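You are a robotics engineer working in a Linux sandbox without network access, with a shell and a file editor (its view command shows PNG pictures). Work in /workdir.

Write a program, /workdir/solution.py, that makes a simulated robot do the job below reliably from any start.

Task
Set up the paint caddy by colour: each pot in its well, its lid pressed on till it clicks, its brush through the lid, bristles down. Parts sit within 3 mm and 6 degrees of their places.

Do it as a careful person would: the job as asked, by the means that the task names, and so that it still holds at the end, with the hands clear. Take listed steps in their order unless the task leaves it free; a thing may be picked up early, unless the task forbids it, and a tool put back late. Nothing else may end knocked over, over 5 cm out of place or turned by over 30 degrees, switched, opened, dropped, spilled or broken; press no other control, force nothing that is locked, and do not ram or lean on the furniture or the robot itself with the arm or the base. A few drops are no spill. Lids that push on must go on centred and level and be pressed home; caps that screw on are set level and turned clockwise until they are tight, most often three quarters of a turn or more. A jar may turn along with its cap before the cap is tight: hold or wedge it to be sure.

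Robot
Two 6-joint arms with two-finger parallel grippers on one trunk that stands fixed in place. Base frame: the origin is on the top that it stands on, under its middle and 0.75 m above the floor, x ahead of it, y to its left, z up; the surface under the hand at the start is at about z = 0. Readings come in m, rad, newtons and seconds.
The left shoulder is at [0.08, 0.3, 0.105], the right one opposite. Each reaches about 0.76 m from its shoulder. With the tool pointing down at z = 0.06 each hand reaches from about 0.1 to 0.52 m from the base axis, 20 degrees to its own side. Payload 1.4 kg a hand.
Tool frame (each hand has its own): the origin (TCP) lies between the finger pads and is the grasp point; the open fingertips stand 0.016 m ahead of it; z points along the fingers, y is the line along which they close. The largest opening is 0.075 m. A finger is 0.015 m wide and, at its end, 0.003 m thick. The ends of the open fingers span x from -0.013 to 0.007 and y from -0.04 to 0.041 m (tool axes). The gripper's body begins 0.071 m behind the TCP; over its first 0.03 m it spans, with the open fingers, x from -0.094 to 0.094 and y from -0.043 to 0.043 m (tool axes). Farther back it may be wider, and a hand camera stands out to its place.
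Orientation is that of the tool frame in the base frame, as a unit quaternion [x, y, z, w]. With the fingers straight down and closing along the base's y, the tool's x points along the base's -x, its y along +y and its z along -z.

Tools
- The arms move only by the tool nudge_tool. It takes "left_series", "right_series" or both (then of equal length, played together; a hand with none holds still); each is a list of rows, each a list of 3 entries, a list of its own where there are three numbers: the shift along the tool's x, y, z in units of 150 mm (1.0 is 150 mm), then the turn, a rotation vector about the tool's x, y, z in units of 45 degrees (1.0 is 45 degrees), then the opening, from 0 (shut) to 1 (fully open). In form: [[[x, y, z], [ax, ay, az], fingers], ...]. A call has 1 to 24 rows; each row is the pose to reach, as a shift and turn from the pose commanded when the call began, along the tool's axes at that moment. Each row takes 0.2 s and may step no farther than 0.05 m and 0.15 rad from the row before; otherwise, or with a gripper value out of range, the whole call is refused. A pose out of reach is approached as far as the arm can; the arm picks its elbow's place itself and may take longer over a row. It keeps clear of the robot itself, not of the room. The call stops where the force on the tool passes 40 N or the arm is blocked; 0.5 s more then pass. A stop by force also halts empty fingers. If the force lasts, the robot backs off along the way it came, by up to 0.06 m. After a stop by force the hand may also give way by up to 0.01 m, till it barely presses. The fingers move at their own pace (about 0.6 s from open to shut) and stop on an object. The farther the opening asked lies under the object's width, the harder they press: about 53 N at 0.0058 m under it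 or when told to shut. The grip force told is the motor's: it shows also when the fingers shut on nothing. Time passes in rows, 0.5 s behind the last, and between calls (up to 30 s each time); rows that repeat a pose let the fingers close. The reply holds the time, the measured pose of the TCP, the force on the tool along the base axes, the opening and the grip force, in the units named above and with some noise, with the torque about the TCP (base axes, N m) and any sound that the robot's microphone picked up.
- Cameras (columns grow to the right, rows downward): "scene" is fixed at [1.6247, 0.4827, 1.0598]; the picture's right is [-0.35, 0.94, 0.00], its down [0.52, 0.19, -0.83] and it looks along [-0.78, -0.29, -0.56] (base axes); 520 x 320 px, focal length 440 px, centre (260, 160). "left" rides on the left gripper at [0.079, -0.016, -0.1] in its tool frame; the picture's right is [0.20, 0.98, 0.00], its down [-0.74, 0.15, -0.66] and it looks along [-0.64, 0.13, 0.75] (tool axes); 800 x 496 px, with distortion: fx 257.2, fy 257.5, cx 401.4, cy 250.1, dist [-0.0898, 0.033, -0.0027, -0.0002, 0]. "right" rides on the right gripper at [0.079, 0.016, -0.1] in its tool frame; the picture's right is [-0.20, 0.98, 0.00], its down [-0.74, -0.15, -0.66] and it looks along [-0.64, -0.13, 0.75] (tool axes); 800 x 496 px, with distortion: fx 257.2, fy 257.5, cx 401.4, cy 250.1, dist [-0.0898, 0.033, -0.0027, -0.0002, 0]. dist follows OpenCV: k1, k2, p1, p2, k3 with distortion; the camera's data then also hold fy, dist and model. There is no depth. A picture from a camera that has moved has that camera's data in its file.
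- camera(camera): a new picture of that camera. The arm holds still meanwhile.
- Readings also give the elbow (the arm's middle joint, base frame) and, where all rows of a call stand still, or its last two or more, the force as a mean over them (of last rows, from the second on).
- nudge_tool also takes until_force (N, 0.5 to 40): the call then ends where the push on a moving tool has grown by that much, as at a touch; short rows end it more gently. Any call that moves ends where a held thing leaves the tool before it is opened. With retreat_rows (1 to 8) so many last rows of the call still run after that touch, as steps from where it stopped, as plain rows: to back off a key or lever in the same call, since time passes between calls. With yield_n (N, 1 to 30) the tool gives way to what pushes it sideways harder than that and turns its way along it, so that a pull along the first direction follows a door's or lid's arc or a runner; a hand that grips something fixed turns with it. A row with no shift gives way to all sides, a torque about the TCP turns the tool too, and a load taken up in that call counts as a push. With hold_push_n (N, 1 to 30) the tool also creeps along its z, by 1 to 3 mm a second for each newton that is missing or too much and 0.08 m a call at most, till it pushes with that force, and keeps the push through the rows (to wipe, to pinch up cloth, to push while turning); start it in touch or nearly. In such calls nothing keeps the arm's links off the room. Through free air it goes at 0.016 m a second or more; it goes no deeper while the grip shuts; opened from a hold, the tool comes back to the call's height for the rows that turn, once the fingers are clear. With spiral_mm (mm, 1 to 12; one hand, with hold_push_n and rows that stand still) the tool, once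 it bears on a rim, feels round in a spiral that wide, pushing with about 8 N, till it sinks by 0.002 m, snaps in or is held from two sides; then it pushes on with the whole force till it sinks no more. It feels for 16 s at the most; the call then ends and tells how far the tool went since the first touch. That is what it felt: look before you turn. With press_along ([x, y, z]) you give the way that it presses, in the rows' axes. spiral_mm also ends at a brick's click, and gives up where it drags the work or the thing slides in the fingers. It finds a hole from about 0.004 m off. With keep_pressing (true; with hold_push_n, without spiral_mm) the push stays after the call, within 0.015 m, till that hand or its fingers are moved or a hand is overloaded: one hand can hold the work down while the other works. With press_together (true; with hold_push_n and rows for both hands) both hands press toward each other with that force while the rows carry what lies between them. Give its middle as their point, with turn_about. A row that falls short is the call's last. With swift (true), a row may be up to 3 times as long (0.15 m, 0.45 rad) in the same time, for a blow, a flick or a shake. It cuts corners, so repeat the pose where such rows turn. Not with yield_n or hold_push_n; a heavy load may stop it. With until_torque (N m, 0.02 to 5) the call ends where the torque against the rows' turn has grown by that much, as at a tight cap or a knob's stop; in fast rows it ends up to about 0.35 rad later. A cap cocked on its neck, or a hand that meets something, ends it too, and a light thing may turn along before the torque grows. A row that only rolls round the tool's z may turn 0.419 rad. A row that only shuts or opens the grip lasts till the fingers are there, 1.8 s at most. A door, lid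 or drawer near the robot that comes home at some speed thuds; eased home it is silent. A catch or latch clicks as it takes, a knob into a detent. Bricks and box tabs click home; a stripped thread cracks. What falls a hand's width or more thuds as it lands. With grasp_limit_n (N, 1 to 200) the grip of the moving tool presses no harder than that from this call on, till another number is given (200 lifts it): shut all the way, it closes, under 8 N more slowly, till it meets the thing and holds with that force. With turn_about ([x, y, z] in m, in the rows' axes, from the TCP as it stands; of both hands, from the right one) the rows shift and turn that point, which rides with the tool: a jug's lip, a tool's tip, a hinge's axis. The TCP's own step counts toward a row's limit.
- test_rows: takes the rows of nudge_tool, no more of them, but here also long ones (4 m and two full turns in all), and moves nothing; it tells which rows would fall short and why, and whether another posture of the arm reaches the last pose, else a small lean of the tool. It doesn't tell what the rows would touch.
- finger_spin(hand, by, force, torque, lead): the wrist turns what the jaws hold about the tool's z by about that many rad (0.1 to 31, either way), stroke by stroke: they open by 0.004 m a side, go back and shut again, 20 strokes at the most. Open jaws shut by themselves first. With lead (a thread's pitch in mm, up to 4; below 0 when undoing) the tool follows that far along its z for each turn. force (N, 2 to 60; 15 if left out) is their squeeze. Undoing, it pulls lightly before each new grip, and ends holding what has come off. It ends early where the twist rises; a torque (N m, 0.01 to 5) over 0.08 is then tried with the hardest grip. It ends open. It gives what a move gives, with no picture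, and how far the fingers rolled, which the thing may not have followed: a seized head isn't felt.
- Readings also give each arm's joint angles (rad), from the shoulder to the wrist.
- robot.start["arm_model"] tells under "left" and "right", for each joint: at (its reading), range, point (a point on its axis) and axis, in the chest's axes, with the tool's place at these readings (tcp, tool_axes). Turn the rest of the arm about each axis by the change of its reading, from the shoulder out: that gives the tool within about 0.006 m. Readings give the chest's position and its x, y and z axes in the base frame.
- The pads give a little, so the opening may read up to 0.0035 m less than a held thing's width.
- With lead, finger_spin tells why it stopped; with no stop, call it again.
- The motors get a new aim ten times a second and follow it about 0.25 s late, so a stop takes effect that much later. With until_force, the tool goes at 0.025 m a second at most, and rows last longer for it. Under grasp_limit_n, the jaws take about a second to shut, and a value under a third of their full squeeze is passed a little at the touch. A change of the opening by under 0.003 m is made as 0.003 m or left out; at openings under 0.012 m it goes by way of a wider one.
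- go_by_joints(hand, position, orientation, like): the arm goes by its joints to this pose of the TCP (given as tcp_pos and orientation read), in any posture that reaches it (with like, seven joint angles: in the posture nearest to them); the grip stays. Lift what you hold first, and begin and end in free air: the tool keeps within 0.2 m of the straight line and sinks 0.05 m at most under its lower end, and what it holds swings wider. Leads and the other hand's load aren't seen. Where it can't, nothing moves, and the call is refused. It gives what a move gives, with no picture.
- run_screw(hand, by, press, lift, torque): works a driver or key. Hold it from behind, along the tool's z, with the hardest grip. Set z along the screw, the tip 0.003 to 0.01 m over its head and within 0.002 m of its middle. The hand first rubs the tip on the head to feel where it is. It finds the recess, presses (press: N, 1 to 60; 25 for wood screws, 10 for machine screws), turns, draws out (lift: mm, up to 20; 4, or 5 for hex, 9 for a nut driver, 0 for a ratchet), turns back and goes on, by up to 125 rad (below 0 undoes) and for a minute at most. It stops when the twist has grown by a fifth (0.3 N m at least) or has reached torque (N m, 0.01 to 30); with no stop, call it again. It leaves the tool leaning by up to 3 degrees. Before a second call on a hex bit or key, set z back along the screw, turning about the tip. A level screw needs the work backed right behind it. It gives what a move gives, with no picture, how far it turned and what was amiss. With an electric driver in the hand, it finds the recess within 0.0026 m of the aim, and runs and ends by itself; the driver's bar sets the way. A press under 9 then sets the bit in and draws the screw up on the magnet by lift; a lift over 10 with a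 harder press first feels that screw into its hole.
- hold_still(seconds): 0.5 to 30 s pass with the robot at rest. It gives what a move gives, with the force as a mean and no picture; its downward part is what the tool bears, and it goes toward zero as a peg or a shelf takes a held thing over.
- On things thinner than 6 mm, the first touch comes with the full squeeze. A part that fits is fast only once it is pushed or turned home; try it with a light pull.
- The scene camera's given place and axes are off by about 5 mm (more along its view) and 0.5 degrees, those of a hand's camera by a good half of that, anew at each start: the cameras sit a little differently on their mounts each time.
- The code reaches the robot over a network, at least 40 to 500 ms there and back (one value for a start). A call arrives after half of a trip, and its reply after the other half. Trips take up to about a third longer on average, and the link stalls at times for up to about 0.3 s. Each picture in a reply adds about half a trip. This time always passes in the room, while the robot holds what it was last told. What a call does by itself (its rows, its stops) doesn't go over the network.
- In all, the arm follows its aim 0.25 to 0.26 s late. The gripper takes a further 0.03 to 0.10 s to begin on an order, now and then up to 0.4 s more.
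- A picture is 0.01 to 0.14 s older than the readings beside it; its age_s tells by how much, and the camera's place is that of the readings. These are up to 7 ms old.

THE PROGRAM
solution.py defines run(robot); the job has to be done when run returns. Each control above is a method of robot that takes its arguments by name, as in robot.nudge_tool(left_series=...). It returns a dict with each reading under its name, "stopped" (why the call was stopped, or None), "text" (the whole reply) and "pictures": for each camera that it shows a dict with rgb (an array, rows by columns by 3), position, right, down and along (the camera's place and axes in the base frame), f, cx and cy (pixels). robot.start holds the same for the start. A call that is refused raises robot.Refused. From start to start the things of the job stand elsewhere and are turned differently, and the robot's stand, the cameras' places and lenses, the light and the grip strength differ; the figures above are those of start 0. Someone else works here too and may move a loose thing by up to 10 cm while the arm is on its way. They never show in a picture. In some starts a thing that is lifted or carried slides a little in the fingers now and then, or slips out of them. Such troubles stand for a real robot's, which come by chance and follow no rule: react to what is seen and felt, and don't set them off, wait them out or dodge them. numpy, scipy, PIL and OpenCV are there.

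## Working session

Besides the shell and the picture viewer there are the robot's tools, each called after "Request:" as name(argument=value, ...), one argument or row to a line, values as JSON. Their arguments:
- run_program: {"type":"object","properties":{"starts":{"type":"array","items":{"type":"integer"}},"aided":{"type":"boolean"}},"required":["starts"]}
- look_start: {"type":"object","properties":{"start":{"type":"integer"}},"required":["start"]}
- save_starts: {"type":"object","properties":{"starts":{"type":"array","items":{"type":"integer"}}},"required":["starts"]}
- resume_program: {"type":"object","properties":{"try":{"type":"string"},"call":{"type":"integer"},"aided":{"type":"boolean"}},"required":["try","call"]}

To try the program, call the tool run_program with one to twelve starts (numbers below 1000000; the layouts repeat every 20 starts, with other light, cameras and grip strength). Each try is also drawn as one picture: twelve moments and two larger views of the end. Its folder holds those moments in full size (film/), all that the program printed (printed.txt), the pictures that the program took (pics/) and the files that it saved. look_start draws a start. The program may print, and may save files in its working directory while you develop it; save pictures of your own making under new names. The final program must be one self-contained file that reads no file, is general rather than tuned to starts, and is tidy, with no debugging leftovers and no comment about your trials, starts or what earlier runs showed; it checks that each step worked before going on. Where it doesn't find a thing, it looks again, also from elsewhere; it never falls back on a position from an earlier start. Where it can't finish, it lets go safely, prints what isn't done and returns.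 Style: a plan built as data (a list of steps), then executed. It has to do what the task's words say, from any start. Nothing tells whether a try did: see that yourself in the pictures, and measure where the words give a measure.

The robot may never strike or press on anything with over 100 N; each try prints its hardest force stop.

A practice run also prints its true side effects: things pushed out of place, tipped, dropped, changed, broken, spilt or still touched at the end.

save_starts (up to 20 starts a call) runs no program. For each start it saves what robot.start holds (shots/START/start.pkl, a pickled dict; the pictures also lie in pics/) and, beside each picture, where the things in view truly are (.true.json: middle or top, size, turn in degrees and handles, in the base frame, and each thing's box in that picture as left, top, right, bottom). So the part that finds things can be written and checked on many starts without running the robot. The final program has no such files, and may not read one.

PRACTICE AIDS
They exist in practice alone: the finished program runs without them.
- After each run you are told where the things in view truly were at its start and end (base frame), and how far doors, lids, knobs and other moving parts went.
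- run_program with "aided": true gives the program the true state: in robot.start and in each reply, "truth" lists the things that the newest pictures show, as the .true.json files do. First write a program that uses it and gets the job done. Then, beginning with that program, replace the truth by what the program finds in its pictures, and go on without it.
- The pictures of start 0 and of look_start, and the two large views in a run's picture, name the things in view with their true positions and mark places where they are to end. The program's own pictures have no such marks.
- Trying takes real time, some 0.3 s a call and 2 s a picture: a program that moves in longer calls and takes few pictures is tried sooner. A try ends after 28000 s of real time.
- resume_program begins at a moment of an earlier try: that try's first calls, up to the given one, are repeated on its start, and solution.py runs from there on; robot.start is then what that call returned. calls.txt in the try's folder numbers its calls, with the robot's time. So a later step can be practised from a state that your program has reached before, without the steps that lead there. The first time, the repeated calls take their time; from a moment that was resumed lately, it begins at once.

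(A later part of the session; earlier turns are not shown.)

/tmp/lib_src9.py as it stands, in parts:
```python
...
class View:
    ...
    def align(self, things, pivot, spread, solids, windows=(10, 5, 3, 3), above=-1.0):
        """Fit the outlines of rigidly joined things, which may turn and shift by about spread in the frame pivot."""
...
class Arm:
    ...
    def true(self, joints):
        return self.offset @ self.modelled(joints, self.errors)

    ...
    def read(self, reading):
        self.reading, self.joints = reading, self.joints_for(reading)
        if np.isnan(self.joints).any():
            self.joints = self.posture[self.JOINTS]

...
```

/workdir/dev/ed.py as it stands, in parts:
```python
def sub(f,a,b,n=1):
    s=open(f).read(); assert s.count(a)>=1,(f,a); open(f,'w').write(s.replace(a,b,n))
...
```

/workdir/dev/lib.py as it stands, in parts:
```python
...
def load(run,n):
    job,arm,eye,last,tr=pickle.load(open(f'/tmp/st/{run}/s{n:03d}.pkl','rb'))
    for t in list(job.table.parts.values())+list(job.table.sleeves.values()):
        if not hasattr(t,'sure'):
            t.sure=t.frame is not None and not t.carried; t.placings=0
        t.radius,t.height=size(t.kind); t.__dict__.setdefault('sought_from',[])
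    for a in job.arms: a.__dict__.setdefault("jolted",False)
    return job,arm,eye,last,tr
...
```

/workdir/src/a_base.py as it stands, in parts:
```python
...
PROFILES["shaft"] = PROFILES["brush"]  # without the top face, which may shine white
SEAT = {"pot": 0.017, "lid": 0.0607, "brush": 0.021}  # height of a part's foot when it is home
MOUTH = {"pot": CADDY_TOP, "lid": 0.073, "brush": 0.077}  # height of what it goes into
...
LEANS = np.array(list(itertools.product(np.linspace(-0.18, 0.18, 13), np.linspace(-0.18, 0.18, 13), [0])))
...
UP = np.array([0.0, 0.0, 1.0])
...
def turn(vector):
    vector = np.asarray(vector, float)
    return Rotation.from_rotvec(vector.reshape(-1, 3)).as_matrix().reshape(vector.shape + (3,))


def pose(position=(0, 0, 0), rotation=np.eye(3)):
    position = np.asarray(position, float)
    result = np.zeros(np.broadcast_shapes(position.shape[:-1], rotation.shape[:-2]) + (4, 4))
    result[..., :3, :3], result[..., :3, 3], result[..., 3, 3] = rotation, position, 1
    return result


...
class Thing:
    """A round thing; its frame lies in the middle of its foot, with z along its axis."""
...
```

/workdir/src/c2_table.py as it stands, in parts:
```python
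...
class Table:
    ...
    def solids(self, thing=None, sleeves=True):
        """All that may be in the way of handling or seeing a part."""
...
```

```bash
cd /workdir; cat src/d_job.py
```

```text
# ---------------------------------------------------------------- the job

class Job:
    YAWS = np.radians(np.arange(-180, 180, 7.5))
    TILTS = np.radians(np.arange(5, 46, 5))

    def __init__(self, robot):
        self.robot, self.table = robot, Table()
        self.arms = [Arm(robot, name) for name in ("left", "right")]
        self.surveyed, self.mat, self.working, self.lookouts = False, None, None, {}
        for arm in self.arms:
            joints = arm.postures(range(-60, 101, 16), np.arange(0.14, 0.5, 0.05), [0.21], (-40, 0, 40), (-6, 14, 29))
            self.lookouts[arm] = joints[arm.clearance(joints, FULL_OPENING, Solids([POLE]), 0.17) > 0.015]

    # Getting about and looking.

    def go(self, arm, joints):
        floor = MAT + size("pot" if self.surveyed else "brush")[1]
        arm.offset = np.eye(4)
        route = arm.route(joints, self.table.solids(arm.held), floor - 0.005)
        dbg("go", arm.name, len(route), mm(arm.true(route)[:, :3, 3]).round().tolist())
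        arm.follow(route)

    def park(self, arm):
        self.go(arm, arm.postures([-25], [0.27], [0.21], [0], [22])[0])

    def travel(self, arm, joints):
        """Go there, with the other arm out of the way."""
        if self.working not in (None, arm):
            self.park(self.working)
        self.working = arm
        self.go(arm, joints)

    def travel_to(self, arm, tool):
        arm.offset = np.eye(4)
        joints, reachable = arm.solve(tool, margin=0.03)
        if not reachable:
            raise Trouble(f"the {arm.name} arm can't reach")
        self.travel(arm, joints)

    def look(self, arm):
        """Take a picture, and correct the arm's idea of its pose by it."""
        view = arm.picture()
        view.cover_fingers(arm.mount, arm.opening + 0.002 * bool(arm.held))
        if arm.held:
            arm.held.frame = arm.here @ arm.in_hand
        self.table.anchor(arm, view)
        dbg(later(view))
        return view

    def lookout(self, arms, points, used=(), weights=1.0):
        """The arm and the posture that show the most of the points, unlike the postures used so far."""
        choices = []
        for arm in arms:
            joints = self.lookouts[arm]
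            near = distance(arm.true(joints)[:, None, :3, 3], points)
            worth = (arm.sees(joints, points) * (1 - near) * weights).sum(1)
            for old in used:
                worth *= np.minimum(distance(joints, old) / 1.2, 1)
            choices.append((worth.max(), arm, joints[worth.argmax()]))
        return max(choices, key=lambda choice: choice[0])[1:]

    def sweep(self, arms, around, spread, count, used):
        """So many arms and unused postures that show the table, first around a place and then ever farther."""
        points = spots(0.03, MAT).reshape(-1, 3)
        weights = np.exp(-distance(points[:, :2], around[:2]) / spread) * (self.table.solids().distance(points) > 0)
        for _ in range(count):
            arm, joints = self.lookout(arms, points, used, weights)
            weights[arm.sees(joints, points)] *= 0.1
            used.append(joints)
            yield arm, joints

    def survey(self):
        """Look the table over, calibrate both arms on the caddy, and find the parts."""
        table, shots = self.table, []

        def shoot(arm, joints):
            self.travel(arm, joints)
            view = arm.picture()
            shots.append((arm, arm.joints, view))
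            return shots[-1]

        def sight(arm, joints, view, trusting):
            view.eye = arm.true(joints) @ arm.mount
            view.cover_fingers(arm.mount, FULL_OPENING)
            guess = table.caddy if trusting else table.spot_caddy(view)
            if guess is not None and table.sight(arm, joints, view, guess):
                table.caddy = guess if table.caddy is None else table.caddy
                table.calibrate([a for a in self.arms if a.sightings])

        for arm in self.arms:
            arm.take_up()
            heading = np.arctan2(-arm.here[1, 0], -arm.here[0, 0])
            arm.glide(pose((*arm.here[:2, 3], 0.21), pointing(heading, np.radians(26))))
        for arm in self.arms:
            ahead = arm.points[0] + (0.22, -0.08 * arm.side, 0)
            tour = [joints for _, joints in self.sweep([arm], ahead, 0.15, 4, [])]
            own = [shoot(arm, joints) for joints in sorted(tour, key=lambda joints: joints[0] * arm.side)]
            arm.mount = finger_mount([shot[2] for shot in own], arm.mount, FULL_OPENING)
            dbg("mount", mm(arm.mount[:3, 3]))
            for shot in own:
                sight(*shot, trusting=False)
        for arm in self.arms[::-1]:
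            used = [shot[1] for shot in shots if shot[0] is arm]
            for count in range(7):
                if count >= 2 and len(arm.sightings) >= 3:
                    break
                wells = carry(pose((0.35, 0, CADDY_TOP)) if table.caddy is None else table.caddy, WELLS)
                used.append(self.lookout([arm], wells, used)[1])
                sight(*shoot(arm, used[-1]), trusting=bool(arm.sightings))
        if not all(arm.sightings for arm in self.arms):
            raise Trouble("the caddy wasn't found")
        for arm, joints, view in shots:
            if not any(joints is sighting[0] for sighting in arm.sightings):
                sight(arm, joints, view, trusting=True)
        for arm, joints, view in shots:
            view.eye = arm.true(joints) @ arm.mount
        dbg("caddy", desc(table.caddy), table.layout, [mm(a.errors) for a in self.arms])
        for thing in table.parts.values():
            frame = table.search([shot[2] for shot in shots], thing, table.caddy[:3, 3], np.inf)
            if frame is not None:
                table.record(thing, frame)
        dbg([keep(shot[2]) for shot in shots])
        for thing in table.parts.values():
            self.find(thing)
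        self.surveyed = True
        feet = [t.frame[:2, 3] for t in table.parts.values() if t.frame is not None and lean(t.frame) < 6]
        corners = carry(table.caddy, np.array([(x, y, 0) for x in (-1, 1) for y in (-1, 1)]) * CADDY_HALF)
        self.mat = cv2.convexHull(np.float32(feet + list(corners[:, :2])))

    def find(self, thing):
        """Look for a part whose place isn't known, from ever new places; gives whether it is known now."""
        kin = [t.last_seen for t in self.table.parts.values() if t.kind == thing.kind and t.last_seen is not None]
        around = np.mean(kin or [self.table.caddy[:3, 3]], axis=0) if thing.last_seen is None else thing.last_seen
        spread = (0.2 if thing.last_seen is None else 0.06) * (1 + len(thing.sought_from) / 8)
        for arm, joints in self.sweep(self.arms, around, spread, 8, thing.sought_from):
            if thing.sure:
                break
            dbg("find", thing)
            self.travel(arm, joints)
            self.table.track(self.look(arm), around)
        return thing.sure

    # Choosing how.

    def rate(self, arm, thing, frames, grips, lift):
        """The costs of gripping the part at these frames in these ways."""
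        force = PRESS[3] * (thing.kind == "lid" and frames[..., 2, 3].max() > CADDY_TOP)
        return arm.rate(frames @ grips, lift, GRIP_OPENING[thing.kind], self.table.solids(thing), force)

    def rate_grips(self, arm, thing, frame, lift):
        """The least cost for each tilt of gripping the part at this frame, and the yaw that gives it."""
        costs = self.rate(arm, thing, frame, grip_on(thing.kind, self.YAWS[None], self.TILTS[:, None]), lift)
        return costs.min(1) + ((np.degrees(self.TILTS) - BEST_TILT[thing.kind]) / 18) ** 2, self.YAWS[costs.argmin(1)]

    def choose(self, thing):
        """The arm and grip for the part's next move, and where to; by way of the mat if no arm can do it all."""
        seat = self.table.seat(thing)
        picks = {arm: self.rate_grips(arm, thing, thing.frame, LIFT) for arm in self.arms}
        puts = {arm: self.rate_grips(arm, thing, pose(seat), hover(thing, seat))[0] for arm in self.arms}
        choices = []

        def offer(arm, foot, costs, extra):
            total = picks[arm][0] + costs + extra
            k = total.argmin()
            choices.append((total[k], arm, grip_on(thing.kind, picks[arm][1][k], self.TILTS[k]), foot, k))

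        for arm in self.arms:
            offer(arm, seat, puts[arm], 1.5 * (arm is not self.working))
        if min(choice[0] for choice in choices) > 22 and thing.kind != "brush":
            for first, second in itertools.product(self.arms, repeat=2):
                if np.isfinite(picks[first][0].min() + puts[second].min()):
                    for foot in self.free_spots(thing, first, second):
                        there = {arm: self.rate_grips(arm, thing, pose(foot), LIFT)[0] for arm in {first, second}}
                        offer(first, foot, there[first], (there[second] + puts[second]).min())
        cost, arm, grip, foot, k = min(choices, key=lambda choice: choice[0])
        dbg("choose", thing, desc(thing.frame), arm.name, "cost %.1f" % cost, "tilt", np.degrees(self.TILTS[k]).round(), "yaw", np.degrees(picks[arm][1][k]).round(), "relay" if foot is not seat else "", mm(foot))
        return (arm, grip, foot) if np.isfinite(cost) else None

    def free_spots(self, thing, *arms):
        """A few free places on the mat, the nearest to the arms first."""
        feet = spots(0.015, MAT).reshape(-1, 3)
        feet = feet[[cv2.pointPolygonTest(self.mat, (x, y), True) > 0 for x, y, _ in feet.tolist()]]
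        feet = feet[self.table.solids().distance(feet + 0.01 * UP) > thing.radius + 0.016]
        reach = np.max([np.abs(distance(feet, arm.points[0]) - 0.33) for arm in arms], axis=0)
        chosen = []
        for foot in feet[reach.argsort()]:
            if len(chosen) < 10 and all(distance(foot, other) > 0.035 for other in chosen):
                chosen.append(foot)
        return chosen

    # Handling.

    def lower(self, arm, goal, point, entry, tolerance, stride):
        """Lower the tool onto a goal pose, keeping a point of the hand on its plumb line.

        From entry above the goal on, it may meet something; gives how far above the goal it ends.
        """
        def off():
            return carry(arm.here, point[None])[0] - carry(goal, point[None])[0]

        def sink(height):
            arm.creep(raised(arm.here, height - off()[2]), point, -off()[:2])
            dbg("   sink %.1f" % mm(height), mm(off()), mm(step_to(arm.here, goal)[:3]), arm.force)

        free = arm.force[2]
        for _ in range(8):
            gap, askew = off()[2] - entry, np.linalg.norm(step_to(goal, arm.here)[:3])
            if arm.force[2] > free + 2 * TOUCH or askew > 0.07:
                return off()[2]
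            if gap < 0.002 or (gap < 0.008 and np.linalg.norm(off()[:2]) < tolerance):
                break
            if gap > 0.012 and askew > 0.008:
                arm.creep(raised(goal, entry + gap - 0.006))
                dbg("   turn", mm(off()), mm(step_to(arm.here, goal)[:3]), arm.force)
            else:
                sink(entry + max(0.55 * gap, 0.0015))
        free = arm.force[2]
        for _ in range(int(entry / stride) + 6):
            if off()[2] < 0.0012 or arm.force[2] > free + TOUCH:
                break
            sink(max(off()[2] - stride, 0))
        return off()[2]

    def pick(self, arm, thing, grip):
        """Grip a part and lift it, unless it is seen to be home after all."""
        entry = thing.height - GRIP_HEIGHT[thing.kind] + 0.009
        planned, arm.grip = thing.frame @ grip, GRIP_OPENING[thing.kind]
        self.travel_to(arm, raised(planned, entry + 0.028))
        if thing not in self.table.track(self.look(arm), thing.middle):
            thing.sure = False
            raise Trouble("it isn't seen where it was")
        if self.table.home(thing):
            return
        tool = thing.frame @ grip
        change = step_to(tool, planned)
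        dbg("pick", thing, desc(thing.frame), "change", mm(change), "hand off", mm(step_to(arm.here, tool)))
        room = arm.clearance(arm.solve(tool[None])[0], arm.grip, self.table.solids(thing), 0.0)[0]
        if np.linalg.norm(change[3:]) > 0.015 or np.linalg.norm(change[:3]) > 0.15 or room < 0.002:
            raise Trouble("things have moved")
        if self.lower(arm, tool, PINCH, entry, 0.002, 0.012) > 0.004:
            raise Trouble("the fingers met something")
        in_hand = inverse(arm.here) @ thing.frame
        axis = unit(in_hand[:3, 2] * (1, 0, 1))
        held_at = carry(in_hand, UP[None] * GRIP_HEIGHT[thing.kind])[0] * (1, 0, 1)
        arm.in_hand = standing(held_at - axis * GRIP_HEIGHT[thing.kind], axis)
        arm.held, arm.jolted, thing.sure = thing, False, False
        arm.set_grip(0.0)
        self.check_grip(arm)
        if thing.kind == "brush" and self.table.on_caddy(thing.middle):
            self.draw_out(arm)
        else:
            arm.glide(raised(arm.here, LIFT))
        self.check_grip(arm)

    def draw_out(self, arm):
        """Draw the held brush out of its lid, along its own axis."""
        start, point = arm.here @ arm.in_hand, arm.in_hand[:3, 3]
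        for _ in range(14):
            drawn = carry(arm.here, point[None])[0] - start[:3, 3]
            if drawn[2] < LIFT - 0.005:
                astray = drawn - start[:3, 2] * drawn[2] / start[2, 2]
                arm.creep(pose(STRIDE["brush"] * start[:3, 2]) @ arm.here, point, -astray[:2])
                dbg("   draw", mm(drawn), mm(astray), arm.force)

    def check_grip(self, arm):
        if not arm.holding():
            raise Trouble("it isn't in the fingers")

    def line_up(self, arm, foot):
        """Bring the held part upright above a place and measure it there; gives the tool's pose to put it down."""
        thing, table = arm.held, self.table
        lift = hover(thing, foot)
        for _ in range(3):
            frames = pose(foot, turn(np.outer(self.YAWS, UP)))
            costs = self.rate(arm, thing, frames, inverse(arm.in_hand), lift)
            if np.isinf(costs.min()):
                raise Trouble("it can't be put there as it is held")
            frame, before = frames[costs.argmin()], arm.in_hand
            self.travel_to(arm, raised(frame, lift) @ inverse(before))
            self.check_grip(arm)
            view = self.look(arm)
            measured = table.measure_load(arm, view)
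            if thing.kind == "lid" and foot[2] > MAT and not table.verify(view, table.beneath(thing)[0]):
                raise Trouble("its pot isn't in the well")
            change = step_to(arm.in_hand, before)
            if measured and np.linalg.norm(change[:3]) < 0.1 and np.linalg.norm(change[3:]) < 0.012:
                break
        dbg("hover", thing, desc(pose(-foot) @ arm.here @ arm.in_hand), truth(thing, self.table))
        return frame @ inverse(arm.in_hand)

    def insert(self, arm, foot):
        """Lower the held part into a place, trying again beside it where it meets an edge."""
        thing, clicks = arm.held, arm.clicks
        entry, pause, stride = mouth(thing, foot) - foot[2], PAUSE[thing.kind], STRIDE[thing.kind]
        for aside in ASIDE[:2] if foot[2] <= MAT and thing.kind != "brush" else ASIDE:
            tool, point = self.line_up(arm, foot + aside), arm.in_hand[:3, 3]
            arm.glide(raised(tool, entry + 0.024))
            self.look(arm)
            dbg("near", thing, desc(pose(-foot) @ arm.here @ arm.in_hand), truth(thing, self.table))
            left = pause + self.lower(arm, raised(tool, pause), point, entry - pause, 0.0006, stride)
            if pause and left < pause + 0.004:
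                self.look(arm)
                dbg("pause", thing, desc(pose(-foot) @ arm.here @ arm.in_hand), truth(thing, self.table))
                left = self.lower(arm, pose(-aside - OVERSHOOT * UP) @ tool, point, 0.0, 0.0006, stride)
            dbg("left %.1f" % mm(left), thing, "BLOCKED" * int(left >= JAMMED[thing.kind]))
            self.check_grip(arm)
            if left < JAMMED[thing.kind] and (thing.kind != "lid" or foot[2] <= MAT or self.press_on(arm, clicks)):
                return
            self.lift_out(arm)
        raise Trouble("it doesn't go in")

    def lift_out(self, arm):
        """Raise the held part straight up, clear of whatever it was to go into."""
        arm.jolted = True
        arm.glide(raised(arm.here, max(HOVER[arm.held.kind] - (arm.here @ arm.in_hand)[2, 3], 0.002)))

    def press_on(self, arm, clicks):
        """Press the held lid ever harder, till the arm has heard more than so many clicks; gives whether it has."""
        top = carry(arm.in_hand, UP[None] * arm.held.height)[0]
        with suppress(Trouble):
            for force in PRESS:
                if arm.clicks > clicks:
                    break
                arm.press(top, force)
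                dbg("press", force, desc(pose(-self.table.seat(arm.held)) @ arm.here @ arm.in_hand), arm.force, arm.clicks)
            arm.press(top, 2)
        arm.held.clicked = arm.clicks > clicks
        return arm.held.clicked

    def let_go(self, arm):
        thing, arm.held = arm.held, None
        self.table.record(thing, arm.here @ arm.in_hand, sure=False)
        arm.set_grip(GRIP_OPENING[thing.kind])
        arm.glide(raised(arm.here, thing.height - GRIP_HEIGHT[thing.kind] + 0.04))

    def put(self, arm, foot):
        """Put the held part into a place, and see that it is there."""
        thing = arm.held
        self.insert(arm, foot)
        thing.placings += 1
        self.let_go(arm)
        self.table.recheck(self.look(arm), thing, thing.frame)
        dbg("placed", thing, thing.sure, "home", self.table.home(thing), truth(thing, self.table))

    def set_down(self, arm):
        """Put a part that can't go home on the mat, or else let it go where it meets something."""
        thing = arm.held
        sleeve = self.table.sleeves.get(thing.colour) if thing.kind == "brush" else None
        for foot in [sleeve.frame[:3, 3]] if sleeve else self.free_spots(thing, arm)[:4]:
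            with suppress(Trouble, self.robot.Refused):
                if arm.held and arm.holding():
                    self.lift_out(arm)
                    self.put(arm, foot)
        if arm.held and arm.holding():
            drop = (arm.here @ arm.in_hand)[2, 3] - MAT
            with suppress(Trouble, self.robot.Refused):
                self.lower(arm, raised(arm.here, -drop), arm.in_hand[:3, 3], drop, 0.002, 0.008)
            self.let_go(arm)

    def recover(self, arm):
        """After trouble, get the hand empty, open and clear."""
        arm.shunned = np.vstack([arm.shunned, arm.joints])
        with suppress(Trouble, self.robot.Refused):
            if arm.held and arm.holding():
                self.set_down(arm)
        with suppress(Trouble, self.robot.Refused):
            if arm.held:
                thing, arm.held = arm.held, None
                self.table.record(thing, arm.here @ arm.in_hand, sure=False)
                thing.forget()
                arm.set_grip(GRIP_OPENING[thing.kind])
            arm.glide(raised(arm.here, np.clip(0.2 - arm.here[2, 3], 0.01, 0.05)))

    # The steps.

    def set_up(self, thing):
        """Bring a part home."""
        for _ in range(6):
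            if self.table.home(thing) or not all(map(self.table.home, self.table.beneath(thing))):
                return
            try:
                if not self.find(thing):
                    return
                if not (self.table.home(thing) or thing.clicked):
                    move = self.choose(thing)
                    if move is None:
                        return
                    arm, grip, foot = move
                    self.pick(arm, thing, grip)
                    if arm.held:
                        self.put(arm, foot)
                    dbg(checkpoint(self))
            except (Trouble, self.robot.Refused) as trouble:
                print(f"{thing}: {trouble}")
                dbg("TROUBLE", checkpoint(self))
                self.recover(self.working)

    def inspect(self):
        """Look the caddy over, to see that all is still in its place."""
        arm, joints = self.lookout([self.working], carry(self.table.caddy, WELLS))
        self.travel(arm, joints)
        view = self.look(arm)
        for colour in COLOURS:
            pot, lid, brush = (self.table.parts[kind, colour] for kind in KINDS)
            self.table.verify(view, brush if lid.clicked else pot)

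    def plan(self):
        """All pots, then the lids, then the brushes; of each kind the far row first."""
        def order(thing):
            x, y, _ = self.table.seat(thing) - self.table.caddy[:3, 3]
            return KINDS.index(thing.kind), x < 0, y

        parts = sorted(self.table.parts.values(), key=order)
        if ONLY: parts = [p for p in parts if p.colour in ONLY]  # dbg
        return [(self.set_up, thing) for thing in parts] + [(self.inspect,)]

    def undone(self):
        if ONLY: return [str(t) for t in self.table.parts.values() if t.colour in ONLY and not self.table.home(t)]  # dbg
        return [str(thing) for thing in self.table.parts.values() if not self.table.home(thing)]


def mouth(thing, foot):
    """The height from which on a part may meet something on its way down to a place."""
    if foot[2] > MAT:
        return MOUTH[thing.kind]
    return SLEEVE_TOP if thing.kind == "brush" else MAT + 0.008


def hover(thing, foot):
    """How far above its place a part is brought before it is lowered."""
    return HOVER[thing.kind] - foot[2]


ONLY = None  # dbg


def run(robot):
    job = Job(robot)
    try:
        job.survey()
        plan = job.plan()
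        for _ in range(3):
            if job.undone():
                for action, *arguments in plan:
                    action(*arguments)
    except (Trouble, robot.Refused) as trouble:
        print(f"Stopped: {trouble}.")
    with suppress(Trouble, robot.Refused):
        job.park(job.working)
    print(f"Not done: {', '.join(job.undone())}." if job.undone() else "The caddy is set up.")
```

```bash
cd /workdir; cat dev/t_lean.py; cat dev/build.py; cat dev/ed.py; cat dev/sum.sh; diff -r /tmp/src_old src | head -120
```

```text
exec(open('/workdir/dev/t_err.py').read().split("if __name__")[0])
for run in sys.argv[1:]:
   prev=None
   for n in range(11,count(run)+1):
    job,arm,eye,last,tr=load(run,n)
    was,prev=prev,arm.held and (arm.held.kind,arm.held.colour)
    if run=='13_30' and n in (65,66,68,70,79): was=('brush','purple')
    if arm.held or not was or was[0]!='brush': continue
    job,arm,v=state(run,n,'only'); T=job.table; t=T.parts[was]
    f,fit=T.locate(v,t,pose(T.seat(t))); T.record(t,f)
    x=min((x for x in tr if 'brush' in x['name']),key=lambda x:distance(np.array(x['centre']),t.middle))
    M=to_true(T); w=carry(M@T.caddy,WELLS)[T.layout.index(t.colour)]
    ends=np.outer([0,t.height],UP)
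    print(run,n,t,v.anchored,fit,'lean %.1f true %d'%(lean(f),x['tilt']),'err',err(T,t,f,arm),'ends',mm(distance(carry(t.frame,ends),T.seat(t)+ends)),'true mid off %.1f'%mm(distance(w[:2],np.array(x['centre'][:2]))),'HOME' if T.home(t) else 'redo')
import sys,re
src=''.join(open('/workdir/src/'+f).read() for f in ['a_base.py','b_vision.py','c_arm.py','c2_table.py','d_job.py'])
if 'final' in sys.argv:
    src=''.join(l for l in src.splitlines(True) if not l.rstrip().endswith('# dbg') and not l.lstrip().startswith('dbg('))
else:
    src+=open('/workdir/dev/shim.py').read()
    for a in sys.argv[1:]:
        if a.endswith('.pkl'):
            import base64,zlib
            src+='\nRESUME=%r\n'%base64.b64encode(zlib.compress(open(a,'rb').read())).decode()
        elif a.endswith('.py'): src+='\n'+open(a).read()
        elif '=' in a: src+='\n'+a+'\n'
open('/workdir/solution.py','w').write(src)
def sub(f,a,b,n=1):
    s=open(f).read(); assert s.count(a)>=1,(f,a); open(f,'w').write(s.replace(a,b,n))
def cut(f,a,b,new):
    s=open(f).read(); i=s.index(a); j=s.index(b,i) if b else len(s); open(f,'w').write(s[:i]+new+s[j:])
A,B,C,T,J=['/workdir/src/'+f for f in ['a_base.py','b_vision.py','c_arm.py','c2_table.py','d_job.py']]
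#!/bin/bash
# sum.sh RUN: the notable lines
for d in /workdir/runs/$1*; do echo "== $d"; grep -v "   sink\|gap \|sight \|search \| go \|glide\|   turn\|CHECK\|load \|press \|check \|inspect \|hover \|choose .*\]$\| pick \|heard: snap\|mount\| spot \|left [-0-9.]* [a-z]* [a-z]* $\|True home True" $d/dbg.txt | cut -c1-${2:-150}; grep relay $d/dbg.txt | cut -c1-150; done
diff -r /tmp/src_old/a_base.py src/a_base.py
28d27
< WAIST = 0.047  # where the lid's hole is on a brush that is home
36a36
> PROFILES["shaft"] = PROFILES["brush"]  # without the top face, which may shine white
79,80c79,80
<           "brush": np.array([0.06, 0.06, 0.002, 0.001, 0.001, 0.0005])}
< LEANS = np.array(list(itertools.product(np.linspace(-0.36, 0.36, 19), np.linspace(-0.36, 0.36, 19), [0])))
---
>           "brush": np.array([0.04, 0.04, 0.002, 0.001, 0.001, 0.0005])}
> LEANS = np.array(list(itertools.product(np.linspace(-0.18, 0.18, 13), np.linspace(-0.18, 0.18, 13), [0])))
261c261
<     faces = np.vstack([(0, -1), unit(np.c_[along[:, 1], -along[:, 0]]), (0, 1)])
---
>     faces = np.vstack([(0, -1), unit(np.c_[along[:, 1], -along[:, 0]]), (0, kind != "shaft")])
diff -r /tmp/src_old/c2_table.py src/c2_table.py
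18,21c18,22
<         """Where the foot of a part belongs: between the middles of its well and of the part beneath."""
<         middles = [carry(self.caddy, WELLS)[self.layout.index(thing.colour)]]
<         middles += [t.middle for t in self.beneath(thing)[-1:] if self.home(t)]
<         return np.r_[np.mean(middles, axis=0)[:2], SEAT[thing.kind]]
---
>         """Where the foot of a part belongs: in the middle of its well, a lid half way from there to its pot."""
>         middle, pot = carry(self.caddy, WELLS)[self.layout.index(thing.colour)], self.parts["pot", thing.colour]
>         if thing.kind == "lid" and self.home(pot):
>             middle = (middle + pot.middle) / 2
>         return np.r_[middle[:2], SEAT[thing.kind]]
27c28
<         tolerance = 0.0032 if thing.kind == "brush" and thing.placings < 3 else 0.005
---
>         tolerance = np.interp(thing.placings, (2, 5), (0.003, 0.005)) if thing.kind == "brush" else 0.005
119d119
<         pivot = pose(frame[:3, 3] + frame[:3, 2] * min(thing.height / 2, WAIST))
121c121,123
<         fit = view.align([Thing(shape, thing.colour, frame)], pivot, spread, self.solids(thing), windows, above)
---
>         fit = max((view.align([Thing(kind, thing.colour, frame)], pose(frame[:3, 3]), spread, self.solids(thing),
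>                               windows, above) for kind in [shape] + ["shaft"] * (shape == "brush")),
>                   key=lambda fit: fit.matched)
138c140
<             leaning = pose(seat + UP * WAIST) @ pose(rotation=turn(LEANS)) @ pose(-UP * WAIST)
---
>             leaning = pose(seat, turn(LEANS))
```

```bash
cd /workdir; ls /tmp/st | sed 's/_[0-9]*\.pkl//' | sort | uniq | tr '\n' ' '; python3 dev/build.py; export OMP_NUM_THREADS=1; time python3 dev/t_lean.py 16_218 16_210 2>&1 | tail -30
```

```text
10_1 10_11 10_6 12_13 12_18 12_5 12_9 13_28 13_30 13_32 13_34 13_35 13_36 13_37 13_39 14_22 14_24 14_27 14_30 14_35 14_41 14_46 14_58 15_100 15_103 15_105 15_108 15_109 15_110 15_111 15_112 15_113 15_114 15_116 15_119 16_200 16_201 16_202 16_203 16_204 16_206 16_207 16_210 16_213 16_215 16_217 16_218 9_0 9_3 Traceback (most recent call last):
  File "/workdir/dev/t_lean.py", line 11, in <module>
    x=min((x for x in tr if 'brush' in x['name']),key=lambda x:distance(np.array(x['centre']),t.middle))
                      ^^
TypeError: 'NoneType' object is not iterable
real	0m1.859s
user	0m1.663s
sys	0m0.179s
```

```bash
cd /workdir; cat dev/t_err.py; ls -t /tmp/*.txt /tmp/*.log 2>/dev/null | head; grep -l "" /tmp/bash_jobs.*/*/stdout 2>/dev/null | xargs grep -l "true mid off" | head
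```

```text
exec(open('/workdir/dev/lib.py').read())
RUNS='13_28 13_30 13_32 13_34 13_36 13_37 13_39 12_5 12_9 12_13 12_18 10_1 10_6 10_11 9_0 9_3'.split()
def to_true(T):
    yc=round((T.caddy[1,3]-.025)/.05)*.05+.025; xc=.39 if T.caddy[0,3]>.32 else .26
    R=np.eye(3) if T.caddy[0,0]>0 else turn(UP*np.pi)
    return pose((xc,yc,CADDY_TOP),R)@inverse(T.caddy)
def err(T,t,frame,arm):
    M=to_true(T); mid=carry(M,Thing(t.kind,frame=frame).middle[None])[0]
    c=[x for x in _STATE['truth'] or [] if t.kind in x['name']]
    if not c: return None
    e=min((x['centre']-mid for x in c),key=np.linalg.norm)
    al=unit(-arm.here[:3,0]*(1,1,0))
    return mm([e@al,e@np.cross(UP,al)*(1 if arm.name=='right' else -1),e[2]]) if np.linalg.norm(e)<.012 else None
def bench(runs,kinds=KINDS,show=False,held=False):
  R={}
  for run in runs:
   for n in range(11,count(run)+1):
    job,arm,eye,last,tr=load(run,n); T=job.table
    if not job.surveyed or (held and not arm.held) or not T.on_caddy(arm.here[:3,3]): continue
    near=[t for t in T.parts.values() if t.kind in kinds and t.frame is not None and t is not arm.held and distance(t.middle[:2],arm.here[:2,3])<.04 and not any(o.kind!=t.kind and o.frame is not None and o.middle[2]>t.middle[2] and distance(o.middle[:2],t.middle[:2])<.01 for o in T.parts.values())]
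    if not (arm.held.kind in kinds if arm.held else near): continue
    job,arm,v=state(run,n,True); T=job.table
    def add(k,e,s):
        if e is not None:
            R.setdefault(k,[]).append(np.r_[e,100*s])
            if show: print(run,n,k,e,'%.2f'%s)
    if arm.held: add('held '+arm.held.kind,err(T,arm.held,arm.here@arm.in_hand,arm),0)
    else:
        for t in near:
            t=T.parts[t.kind,t.colour]; f,fit=T.locate(v,t,t.frame)
            if fit.good(.6): add(('seated ' if T.on_caddy(t.middle) else 'loose ')+t.kind,err(T,t,f,arm),fit.support)
  for k,a in sorted(R.items()): a=np.array(a); print('  ',k,len(a),'true-mine',a.mean(0),'sd',a.std(0),'max %.1f'%np.hypot(a[:,0],a[:,1]).max())
if __name__=='__main__' and len(sys.argv)>1:
    for a in sys.argv[1:]:
        if '=' in a: exec(a)
    bench([a for a in sys.argv[1:] if a[0].isdigit()] or RUNS,[k for k in KINDS if k in sys.argv] or KINDS,show='show' in sys.argv,held='held' in sys.argv)
/tmp/y1.txt
/tmp/f_new.txt
/tmp/f_old.txt
/tmp/r_16_202.txt
/tmp/r_16_213.txt
/tmp/r_16_203.txt
/tmp/r_16_217.txt
/tmp/r_16_218.txt
/tmp/r_16_207.txt
/tmp/r_16_200.txt
```

```bash
cd /workdir; export OMP_NUM_THREADS=1; cat > /tmp/e.py <<'E'
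exec(open('/workdir/dev/ed.py').read())
sub(A,'SEAT = {"pot": 0.017','PIVOT = 0.025  # the height about which a brush tips in its pot\nSEAT = {"pot": 0.017')
sub(T,'''        fit = max((view.align([Thing(kind, thing.colour, frame)], pose(frame[:3, 3]), spread, self.solids(thing),
                              windows, above) for kind in [shape] + ["shaft"] * (shape == "brush")),
                  key=lambda fit: fit.matched)
''','''        pivot, solids = pose(frame[:3, 3] + frame[:3, 2] * min(thing.height / 2, PIVOT)), self.solids(thing)
        fit = max((view.align([Thing(kind, thing.colour, frame)], pivot, spread, solids, windows, above)
                   for kind in [shape] + ["shaft"] * (shape == "brush")), key=lambda fit: fit.matched)
''')
sub(T,'leaning = pose(seat, turn(LEANS))','leaning = pose(seat + UP * PIVOT, turn(LEANS)) @ pose(-UP * PIVOT)')
sub(A,'np.linspace(-0.18, 0.18, 13), np.linspace(-0.18, 0.18, 13)','np.linspace(-0.24, 0.24, 15), np.linspace(-0.24, 0.24, 15)')
E
(python3 dev/t_lean.py 13_28 13_30 13_32 13_34 13_36 13_37 13_39 > /tmp/l0a.txt 2>&1 & python3 dev/t_lean.py 14_22 14_24 14_27 14_30 14_35 14_41 14_46 14_58 > /tmp/l0b.txt 2>&1; wait)
python3 /tmp/e.py; python3 dev/build.py
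(python3 dev/t_lean.py 13_28 13_30 13_32 13_34 13_36 13_37 13_39 > /tmp/l1a.txt 2>&1 & python3 dev/t_lean.py 14_22 14_24 14_27 14_30 14_35 14_41 14_46 14_58 > /tmp/l1b.txt 2>&1; wait)
cat /tmp/l0a.txt /tmp/l0b.txt | grep -v "true [01] .*HOME" | cut -c1-170; echo; cat /tmp/l1a.txt /tmp/l1b.txt | grep -v "true [01] .*HOME"| cut -c1-170; wc -l /tmp/l??.txt
```

```text
13_28 59 red brush True <61 s0.94 c0.84> lean 1.8 true 0 err [-0.4 -1.   0.5] ends [0.9 5. ] true mid off 3.2 redo
13_28 68 green brush True <63 s1.00 c0.83> lean 2.6 true 3 err [-1.3  0.6  0.5] ends [1.  6.7] true mid off 2.2 redo
13_30 57 orange brush True <63 s1.00 c0.82> lean 1.2 true 0 err [1.  0.7 0.4] ends [1.6 3.1] true mid off 3.2 redo
[0 p64 0s] MOVED purple brush [330.8 -68.   97. ] -> [331.8 -68.8  20.9] ax[-11.7   7. ]
13_30 64 purple brush True <38 s0.81 c0.62> lean 13.7 true 18 err [ 8.8 -3.8 -0.5] ends [ 0.3 35.6] true mid off 8.1 redo
[0 p65 0s] MOVED purple brush [330.8 -68.   97. ] -> [331.8 -70.1  20.6] ax[-11.4   4.8]
13_30 65 purple brush True <48 s0.83 c0.77> lean 12.5 true 18 err [ 4.4 -6.5 -0.5] ends [ 1.2 31.9] true mid off 8.1 redo
13_30 66 purple brush True <18 s0.72 c0.32> lean 10.7 true 18 err [ 0.9 -5.7 -1.4] ends [ 0.2 27.7] true mid off 8.1 redo
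13_30 68 purple brush True <23 s0.70 c0.41> lean 12.0 true 18 err [-0.2 -7.1 -1. ] ends [ 0.4 30.8] true mid off 8.1 redo
13_30 70 purple brush True <19 s0.47 c0.50> lean 12.0 true 18 err [-0.3 -7.1 -1. ] ends [ 0.4 30.9] true mid off 8.1 redo
13_30 76 green brush True <62 s0.98 c0.82> lean 1.3 true 0 err [0.6 1.1 0.4] ends [1.3 3.5] true mid off 3.0 redo
13_30 79 purple brush True <43 s0.86 c0.67> lean 12.7 true 18 err [ 2.2 -8.1 -0.8] ends [ 0.3 32.8] true mid off 8.1 redo
13_32 66 blue brush True <57 s0.97 c0.77> lean 3.2 true 5 err [1.8 0.4 0.6] ends [0.3 8.5] true mid off 3.0 redo
13_32 72 green brush True <63 s1.00 c0.82> lean 1.5 true 0 err [0.3 0.3 0.5] ends [0.7 3.8] true mid off 2.2 redo
13_34 57 orange brush True <59 s0.98 c0.78> lean 3.2 true 4 err [1.4 0.2 0.6] ends [1.5 7.7] true mid off 2.2 redo
13_34 63 red brush True <60 s0.95 c0.82> lean 1.8 true 3 err [0.5 1.1 0.5] ends [1.1 4.2] true mid off 2.0 redo
13_34 66 red brush True <62 s0.98 c0.82> lean 1.4 true 1 err [0.3 0.7 0.5] ends [1.  3.5] true mid off 2.2 redo
13_34 75 green brush True <63 s1.00 c0.82> lean 1.5 true 0 err [0.9 0.6 0.4] ends [0.1 4.1] true mid off 2.8 redo
13_36 55 orange brush True <61 s1.00 c0.79> lean 1.1 true 0 err [ 0.9 -1.1  0.4] ends [0.7 3. ] true mid off 3.2 redo
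13_36 58 red brush True <60 s0.98 c0.79> lean 1.1 true 0 err [0.4 0.3 0.4] ends [1.1 3. ] true mid off 2.2 redo
13_36 69 green brush True <61 s1.00 c0.79> lean 1.3 true 0 err [ 1.1 -0.   0.4] ends [0.3 3.3] true mid off 2.8 redo
13_37 69 green brush True <63 s1.00 c0.83> lean 3.0 true 3 err [-1.7  0.8  0.5] ends [0.5 7.7] true mid off 2.2 redo
13_39 55 yellow brush True <61 s1.00 c0.80> lean 2.1 true 2 err [-0.2  0.3  0.5] ends [0.3 5.3] true mid off 2.8 redo
13_39 61 orange brush True <63 s1.00 c0.82> lean 1.1 true 0 err [0.5 0.2 0.4] ends [0.9 3. ] true mid off 2.2 redo
13_39 73 green brush True <63 s1.00 c0.82> lean 1.6 true 0 err [0.8 0.  0.4] ends [0.4 4.1] true mid off 2.8 redo
14_30 109 orange brush True <62 s1.00 c0.79> lean 4.6 true 7 err None ends [ 1.4 11.5] true mid off 9.5 redo
14_30 114 orange brush True <65 s1.00 c0.84> lean 1.3 true 0 err [ 5.9 10.   0.5] ends [0.3 3.2] true mid off 12.0 redo
14_41 76 red brush True <65 s1.00 c0.84> lean 1.7 true 0 err [-0.9  0.2  0.5] ends [0.3 4.1] true mid off 1.0 redo
14_41 92 green brush True <63 s1.00 c0.82> lean 1.3 true 0 err [-0.2 -0.2  0.5] ends [0.8 3.3] true mid off 1.4 redo

13_28 59 red brush True <61 s0.97 c0.83> lean 1.9 true 0 err [ 0.  -1.1  0.3] ends [0.9 4.7] true mid off 3.2 redo
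13_28 68 green brush True <63 s1.00 c0.83> lean 3.3 true 3 err [-0.6  0.4  0.6] ends [2. 7.] true mid off 2.2 redo
13_30 57 orange brush True <63 s1.00 c0.83> lean 1.3 true 0 err [1.3 0.7 0.4] ends [1.7 3. ] true mid off 3.2 redo
[0 p64 0s] MOVED purple brush [330.8 -68.   97. ] -> [338.6 -71.9  22. ] ax[-14.1   7.9]
13_30 64 purple brush True <43 s0.84 c0.68> lean 16.3 true 18 err [ 5.1 -1.8 -0.6] ends [ 7.7 34.8] true mid off 8.1 redo
[0 p65 0s] MOVED purple brush [330.8 -68.   97. ] -> [337.7 -73.9  21.3] ax[-12.9   7. ]
13_30 65 purple brush True <55 s0.83 c0.88> lean 14.8 true 18 err [ 2.4 -2.9 -0.4] ends [ 7.8 30.9] true mid off 8.1 redo
13_30 66 purple brush True <39 s0.78 c0.66> lean 15.6 true 18 err [ 1.9 -4.5 -0.9] ends [ 7.7 32.8] true mid off 8.1 redo
13_30 68 purple brush True <40 s0.77 c0.68> lean 15.8 true 18 err [ 2.  -4.4 -0.8] ends [ 7.9 33. ] true mid off 8.1 redo
13_30 70 purple brush True <43 s0.80 c0.71> lean 15.8 true 18 err [ 1.9 -4.4 -0.8] ends [ 8. 33.] true mid off 8.1 redo
13_30 76 green brush True <63 s1.00 c0.82> lean 1.6 true 0 err [0.9 1.  0.4] ends [1.6 3.5] true mid off 3.0 redo
13_30 79 purple brush True <41 s0.76 c0.70> lean 15.6 true 18 err [ 1.6 -4.1 -0.9] ends [ 8.  32.5] true mid off 8.1 redo
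13_32 66 blue brush True <57 s0.97 c0.77> lean 3.8 true 5 err [1.1 0.5 0.6] ends [1.3 8.5] true mid off 3.0 redo
13_32 72 green brush True <63 s1.00 c0.82> lean 1.7 true 0 err [0.6 0.2 0.4] ends [1.  3.7] true mid off 2.2 redo
13_34 57 orange brush True <59 s0.98 c0.78> lean 3.8 true 4 err [0.7 0.1 0.6] ends [2.4 7.9] true mid off 2.2 redo
13_34 63 red brush True <61 s0.97 c0.82> lean 2.1 true 3 err [0.1 1.1 0.5] ends [1.5 4.3] true mid off 2.0 redo
13_34 66 red brush True <62 s0.98 c0.82> lean 1.9 true 1 err [0.6 0.6 0.6] ends [1.5 3.8] true mid off 2.2 redo
13_34 75 green brush True <63 s1.00 c0.83> lean 2.1 true 0 err [1.3 0.5 0.5] ends [1.1 4.4] true mid off 2.8 redo
13_36 55 orange brush True <61 s1.00 c0.79> lean 1.3 true 0 err [ 1.2 -1.2  0.4] ends [0.9 3.1] true mid off 3.2 redo
13_36 58 red brush True <62 s0.98 c0.82> lean 1.7 true 0 err [0.7 0.2 0.5] ends [1.6 3.5] true mid off 2.2 redo
13_36 69 green brush True <61 s1.00 c0.79> lean 1.6 true 0 err [ 1.5 -0.1  0.5] ends [0.9 3.4] true mid off 2.8 redo
13_37 69 green brush True <63 s1.00 c0.83> lean 3.7 true 3 err [-0.9  0.6  0.6] ends [1.8 7.8] true mid off 2.2 redo
13_39 55 yellow brush True <59 s0.98 c0.79> lean 2.3 true 2 err [-0.3  0.4  0.5] ends [0.7 5.3] true mid off 2.8 redo
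13_39 61 orange brush True <63 s1.00 c0.82> lean 1.3 true 0 err [0.7 0.1 0.5] ends [1.2 3.1] true mid off 2.2 redo
13_39 73 green brush True <63 s1.00 c0.82> lean 1.9 true 0 err [ 1.2 -0.   0.4] ends [1.  4.2] true mid off 2.8 redo
14_30 109 orange brush True <62 s1.00 c0.79> lean 5.2 true 7 err None ends [ 2.4 11.4] true mid off 9.5 redo
14_30 114 orange brush True <65 s1.00 c0.84> lean 1.7 true 0 err [6.2 9.9 0.5] ends [1.  3.3] true mid off 12.0 redo
14_41 76 red brush True <65 s1.00 c0.84> lean 2.0 true 0 err [-0.6  0.1  0.5] ends [1.1 4.2] true mid off 1.0 redo
14_41 92 green brush True <63 s1.00 c0.82> lean 1.6 true 0 err [ 0.1 -0.3  0.5] ends [1.2 3.3] true mid off 1.4 redo
   54 /tmp/l0a.txt
   47 /tmp/l0b.txt
   54 /tmp/l1a.txt
   47 /tmp/l1b.txt
  202 total
```

```bash
cd /workdir; ls runs | tr '\n' ' '; ls runs/014_start30; grep "placed orange brush\|hover orange brush\|pause orange" runs/014_start30/dbg.txt | cut -c1-220
```

```text
002_start7 003_start7 004_start7 005_start7 006_start2 006_start4 006_start7 007_start7 008_start7 009_start0 009_start3 010_start1 010_start11 010_start18 010_start6 011_start0 012_start13 012_start18 012_start5 012_start9 013_start28 013_start30 013_start32 013_start34 013_start35 013_start36 013_start37 013_start39 014_start22 014_start24 014_start27 014_start30 014_start35 014_start41 014_start46 014_start58 015_start100 015_start103 015_start105 015_start108 015_start109 015_start110 015_start111 015_start112 015_start113 015_start114 015_start116 015_start119 016_start200 016_start201 016_start202 016_start203 016_start204 016_start206 016_start207 016_start210 016_start213 016_start215 016_start217 016_start218 calls.txt
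ck_0076.pkl
ck_0103.pkl
ck_0144.pkl
ck_0195.pkl
ck_0225.pkl
ck_0256.pkl
ck_0300.pkl
ck_0327.pkl
ck_0358.pkl
ck_0388.pkl
ck_0394.pkl
ck_0397.pkl
ck_0408.pkl
ck_0424.pkl
ck_0427.pkl
ck_0430.pkl
ck_0461.pkl
ck_0490.pkl
ck_0522.pkl
ck_0557.pkl
ck_0595.pkl
ck_0629.pkl
ck_0665.pkl
ck_0693.pkl
ck_0696.pkl
ck_0699.pkl
ck_0702.pkl
ck_0705.pkl
ck_0708.pkl
ck_0712.pkl
ck_0740.pkl
ck_0750.pkl
ck_0762.pkl
ck_0765.pkl
ck_0768.pkl
ck_0777.pkl
ck_0782.pkl
film
film.png
log.pkl
pics
printed.txt
solution.pygrep: runs/014_start30/dbg.txt: No such file or directory
```

```bash
cd /workdir; export OMP_NUM_THREADS=1; cat dev/mocks.sh; time bash dev/mocks.sh 10 18 2>&1 | tail -20
```

```text
#!/bin/bash
# mocks.sh N N ...: mock runs, two at a time -> /tmp/m/N.txt
cp /workdir/solution.py /tmp/sol_mock.py; mkdir -p /tmp/m
printf '%s\n' "$@" | xargs -P2 -I{} sh -c 'OMP_NUM_THREADS=1 SOL=/tmp/sol_mock.py timeout 400 python3 /workdir/dev/mock.py {} > /tmp/m/{}.txt 2>&1'
for n in "$@"; do echo "$n: $(grep -c relay /tmp/m/$n.txt) relays, $(grep -c 'MOCK HIT' /tmp/m/$n.txt) hits, $(grep -c TROUBLE /tmp/m/$n.txt) troubles, maxcost $(grep -o 'cost [0-9.inf]*' /tmp/m/$n.txt | cut -c6- | sort -g | tail -1) $(grep 'MOCK END' /tmp/m/$n.txt | cut -c1-120)"; done
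10: 0 relays, 0 hits, 0 troubles, maxcost 11.1 MOCK END t=656 pics=93 bad: 0 []
18: 0 relays, 0 hits, 0 troubles, maxcost 10.0 MOCK END t=656 pics=93 bad: 0 []
real	1m46.186s
user	3m6.075s
sys	0m6.796s
```

```bash
cd /workdir; grep "placed orange brush\|hover orange brush\|pause orange\|choose orange brush\|caddy \[" runs/014_start30/printed.txt | cut -c1-260; tail -5 runs/014_start30/printed.txt | cut -c1-300
```

```text
[41 p17 98s] caddy [378.7 -68.   37. ] ax[0. 0.] ['red', 'purple', 'blue', 'green', 'yellow', 'orange'] [array([ 30. , -17.8,  -7.4,  15.2,  10.9, -33.6,  60.1, -36.6,   0. ,  -3.7,   0.8,   1.4,   2.5,   1.5,   0.6,  -0.8,  -0.3,  -0.7]), array([-19.5,   1.3,
[522 p104 931s] choose orange brush [243.4  99.5   9.1] ax[0. 0.] right cost 6.8 tilt 40.0 yaw 82.0  [425.   19.1  21. ]
[536 p106 952s] hover orange brush [-3.3  3.9 99.8] ax[-0.  -0.8] TRUE mid [428.  28. 199.] tilt 1 mine-true [-6.3 -6.1 -3.6]
[548 p108 964s] pause orange brush [-0.1  0.6 22.2] ax[0.9 1.1] TRUE mid [432.  26. 121.] tilt 1 mine-true [-5.9 -6.4 -2.6]
[557 p109 973s] placed orange brush True home False TRUE mid [431.  22.  96.] tilt 7 mine-true [-7.8 -6.  -0.7]
[557 p109 973s] choose orange brush [427.9  22.9  21.1] ax[-3.6 -5.3] right cost 6.1 tilt 40.0 yaw 38.0  [425.   19.1  21. ]
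[577 p111 996s] hover orange brush [ 1.5  2.5 98. ] ax[-0.2 -1. ] TRUE mid [434.  26. 194.] tilt 1 mine-true [-7.9 -5.7 -0.4]
[589 p113 1007s] pause orange brush [-1.2 -0.3 18.5] ax[-0.1  0.1] TRUE mid [432.  25. 115.] tilt 1 mine-true [-8.5 -6.8 -0.2]
[595 p114 1013s] placed orange brush True home True TRUE mid [434.  25.  96.] tilt 0 mine-true [-8.3 -5.7 -0.4]
[784 p159 1396s] verify blue brush [-1.2  0.4 -0. ] ax[1.2 0.4] <48 s1.00 c0.63>
[784 p159 1396s] verify purple brush [ 0.1 -0.8 -0. ] ax[-0.6  0.1] <56 s0.86 c0.84>
[784 p159 1396s] go right 2 [[298.0, -14.0, 204.0], [306.0, -415.0, 210.0]]
Not done: red pot, green pot, red lid, green lid, red brush, yellow brush, green brush.
real 2275 cpu 134
```

```bash
cd /workdir; ls shots | tr '\n' ' '; ls shots/10 shots/10/pics; python3 - <<'E'
import json,glob
for n in range(20):
    fs=glob.glob(f'shots/{n}/**/*scene*.true.json',recursive=True)
    if not fs: print(n,'none'); continue
    d=json.load(open(fs[0]))
    if n==10: print(json.dumps(d)[:1500])
    L=d if isinstance(d,list) else d.get('things',d)
    print(n,[(x['name'],x.get('centre'),x.get('turn')) for x in L if 'caddy' in x['name']])
E
```

```text
0 1 10 11 12 13 14 15 16 17 18 19 2 3 4 5 6 7 8 9 shots/10:
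pics
start.pkl

shots/10/pics:
000_left.json
000_left.png
000_left.true.json
000_right.json
000_right.png
000_right.true.json
000_scene.json
000_scene.png
000_scene.true.json
0 []
1 []
2 []
3 []
4 []
5 []
6 []
7 []
8 []
9 []
{"time_s": 0.0, "things": [{"name": "non-spill pot", "centre": [0.373, 0.315, 0.037], "size": [0.05, 0.05, 0.056], "yaw": 0.0, "tilt": 0, "foot_top_z": [0.009, 0.065]}, {"name": "stubby brush", "centre": [0.25, -0.05, 0.084], "size": [0.011, 0.011, 0.15], "yaw": 0.0, "tilt": 0, "foot_top_z": [0.009, 0.159], "box": [234, 128, 240, 157]}, {"name": "non-spill pot", "centre": [0.209, 0.287, 0.037], "size": [0.05, 0.05, 0.056], "yaw": -4.0, "tilt": 0, "foot_top_z": [0.009, 0.065], "box": [368, 156, 393, 187]}, {"name": "stubby brush", "centre": [0.25, 0.1, 0.084], "size": [0.011, 0.011, 0.15], "yaw": 0.0, "tilt": 0, "foot_top_z": [0.009, 0.159], "box": [298, 138, 306, 167]}, {"name": "non-spill pot", "centre": [0.446, 0.333, 0.037], "size": [0.05, 0.05, 0.056], "yaw": 147.0, "tilt": 0, "foot_top_z": [0.009, 0.065], "box": [385, 250, 417, 284]}, {"name": "stubby brush", "centre": [0.25, 0.0, 0.084], "size": [0.011, 0.011, 0.15], "yaw": 0.0, "tilt": 0, "foot_top_z": [0.009, 0.159], "box": [256, 131, 261, 161]}, {"name": "non-spill pot", "centre": [0.373, 0.23, 0.037], "size": [0.05, 0.05, 0.056], "yaw": 0.0, "tilt": 0, "foot_top_z": [0.009, 0.065], "box": [338, 210, 362, 244]}, {"name": "stubby brush", "centre": [0.25, -0.1, 0.084], "size": [0.011, 0.011, 0.15], "yaw": 0.0, "tilt": 0, "foot_top_z": [0.009, 0.159], "box": [212, 125, 219, 154]}, {"name": "non-spill pot", "centre": [0.461, 0.23, 0.037], "size": [0.05, 0.05, 0.056], "yaw": 0.0, "tilt": 0, "foot_top_z": [0.009, 0.065], "
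10 []
11 []
12 []
13 []
14 []
15 []
16 []
17 []
18 []
19 []
```

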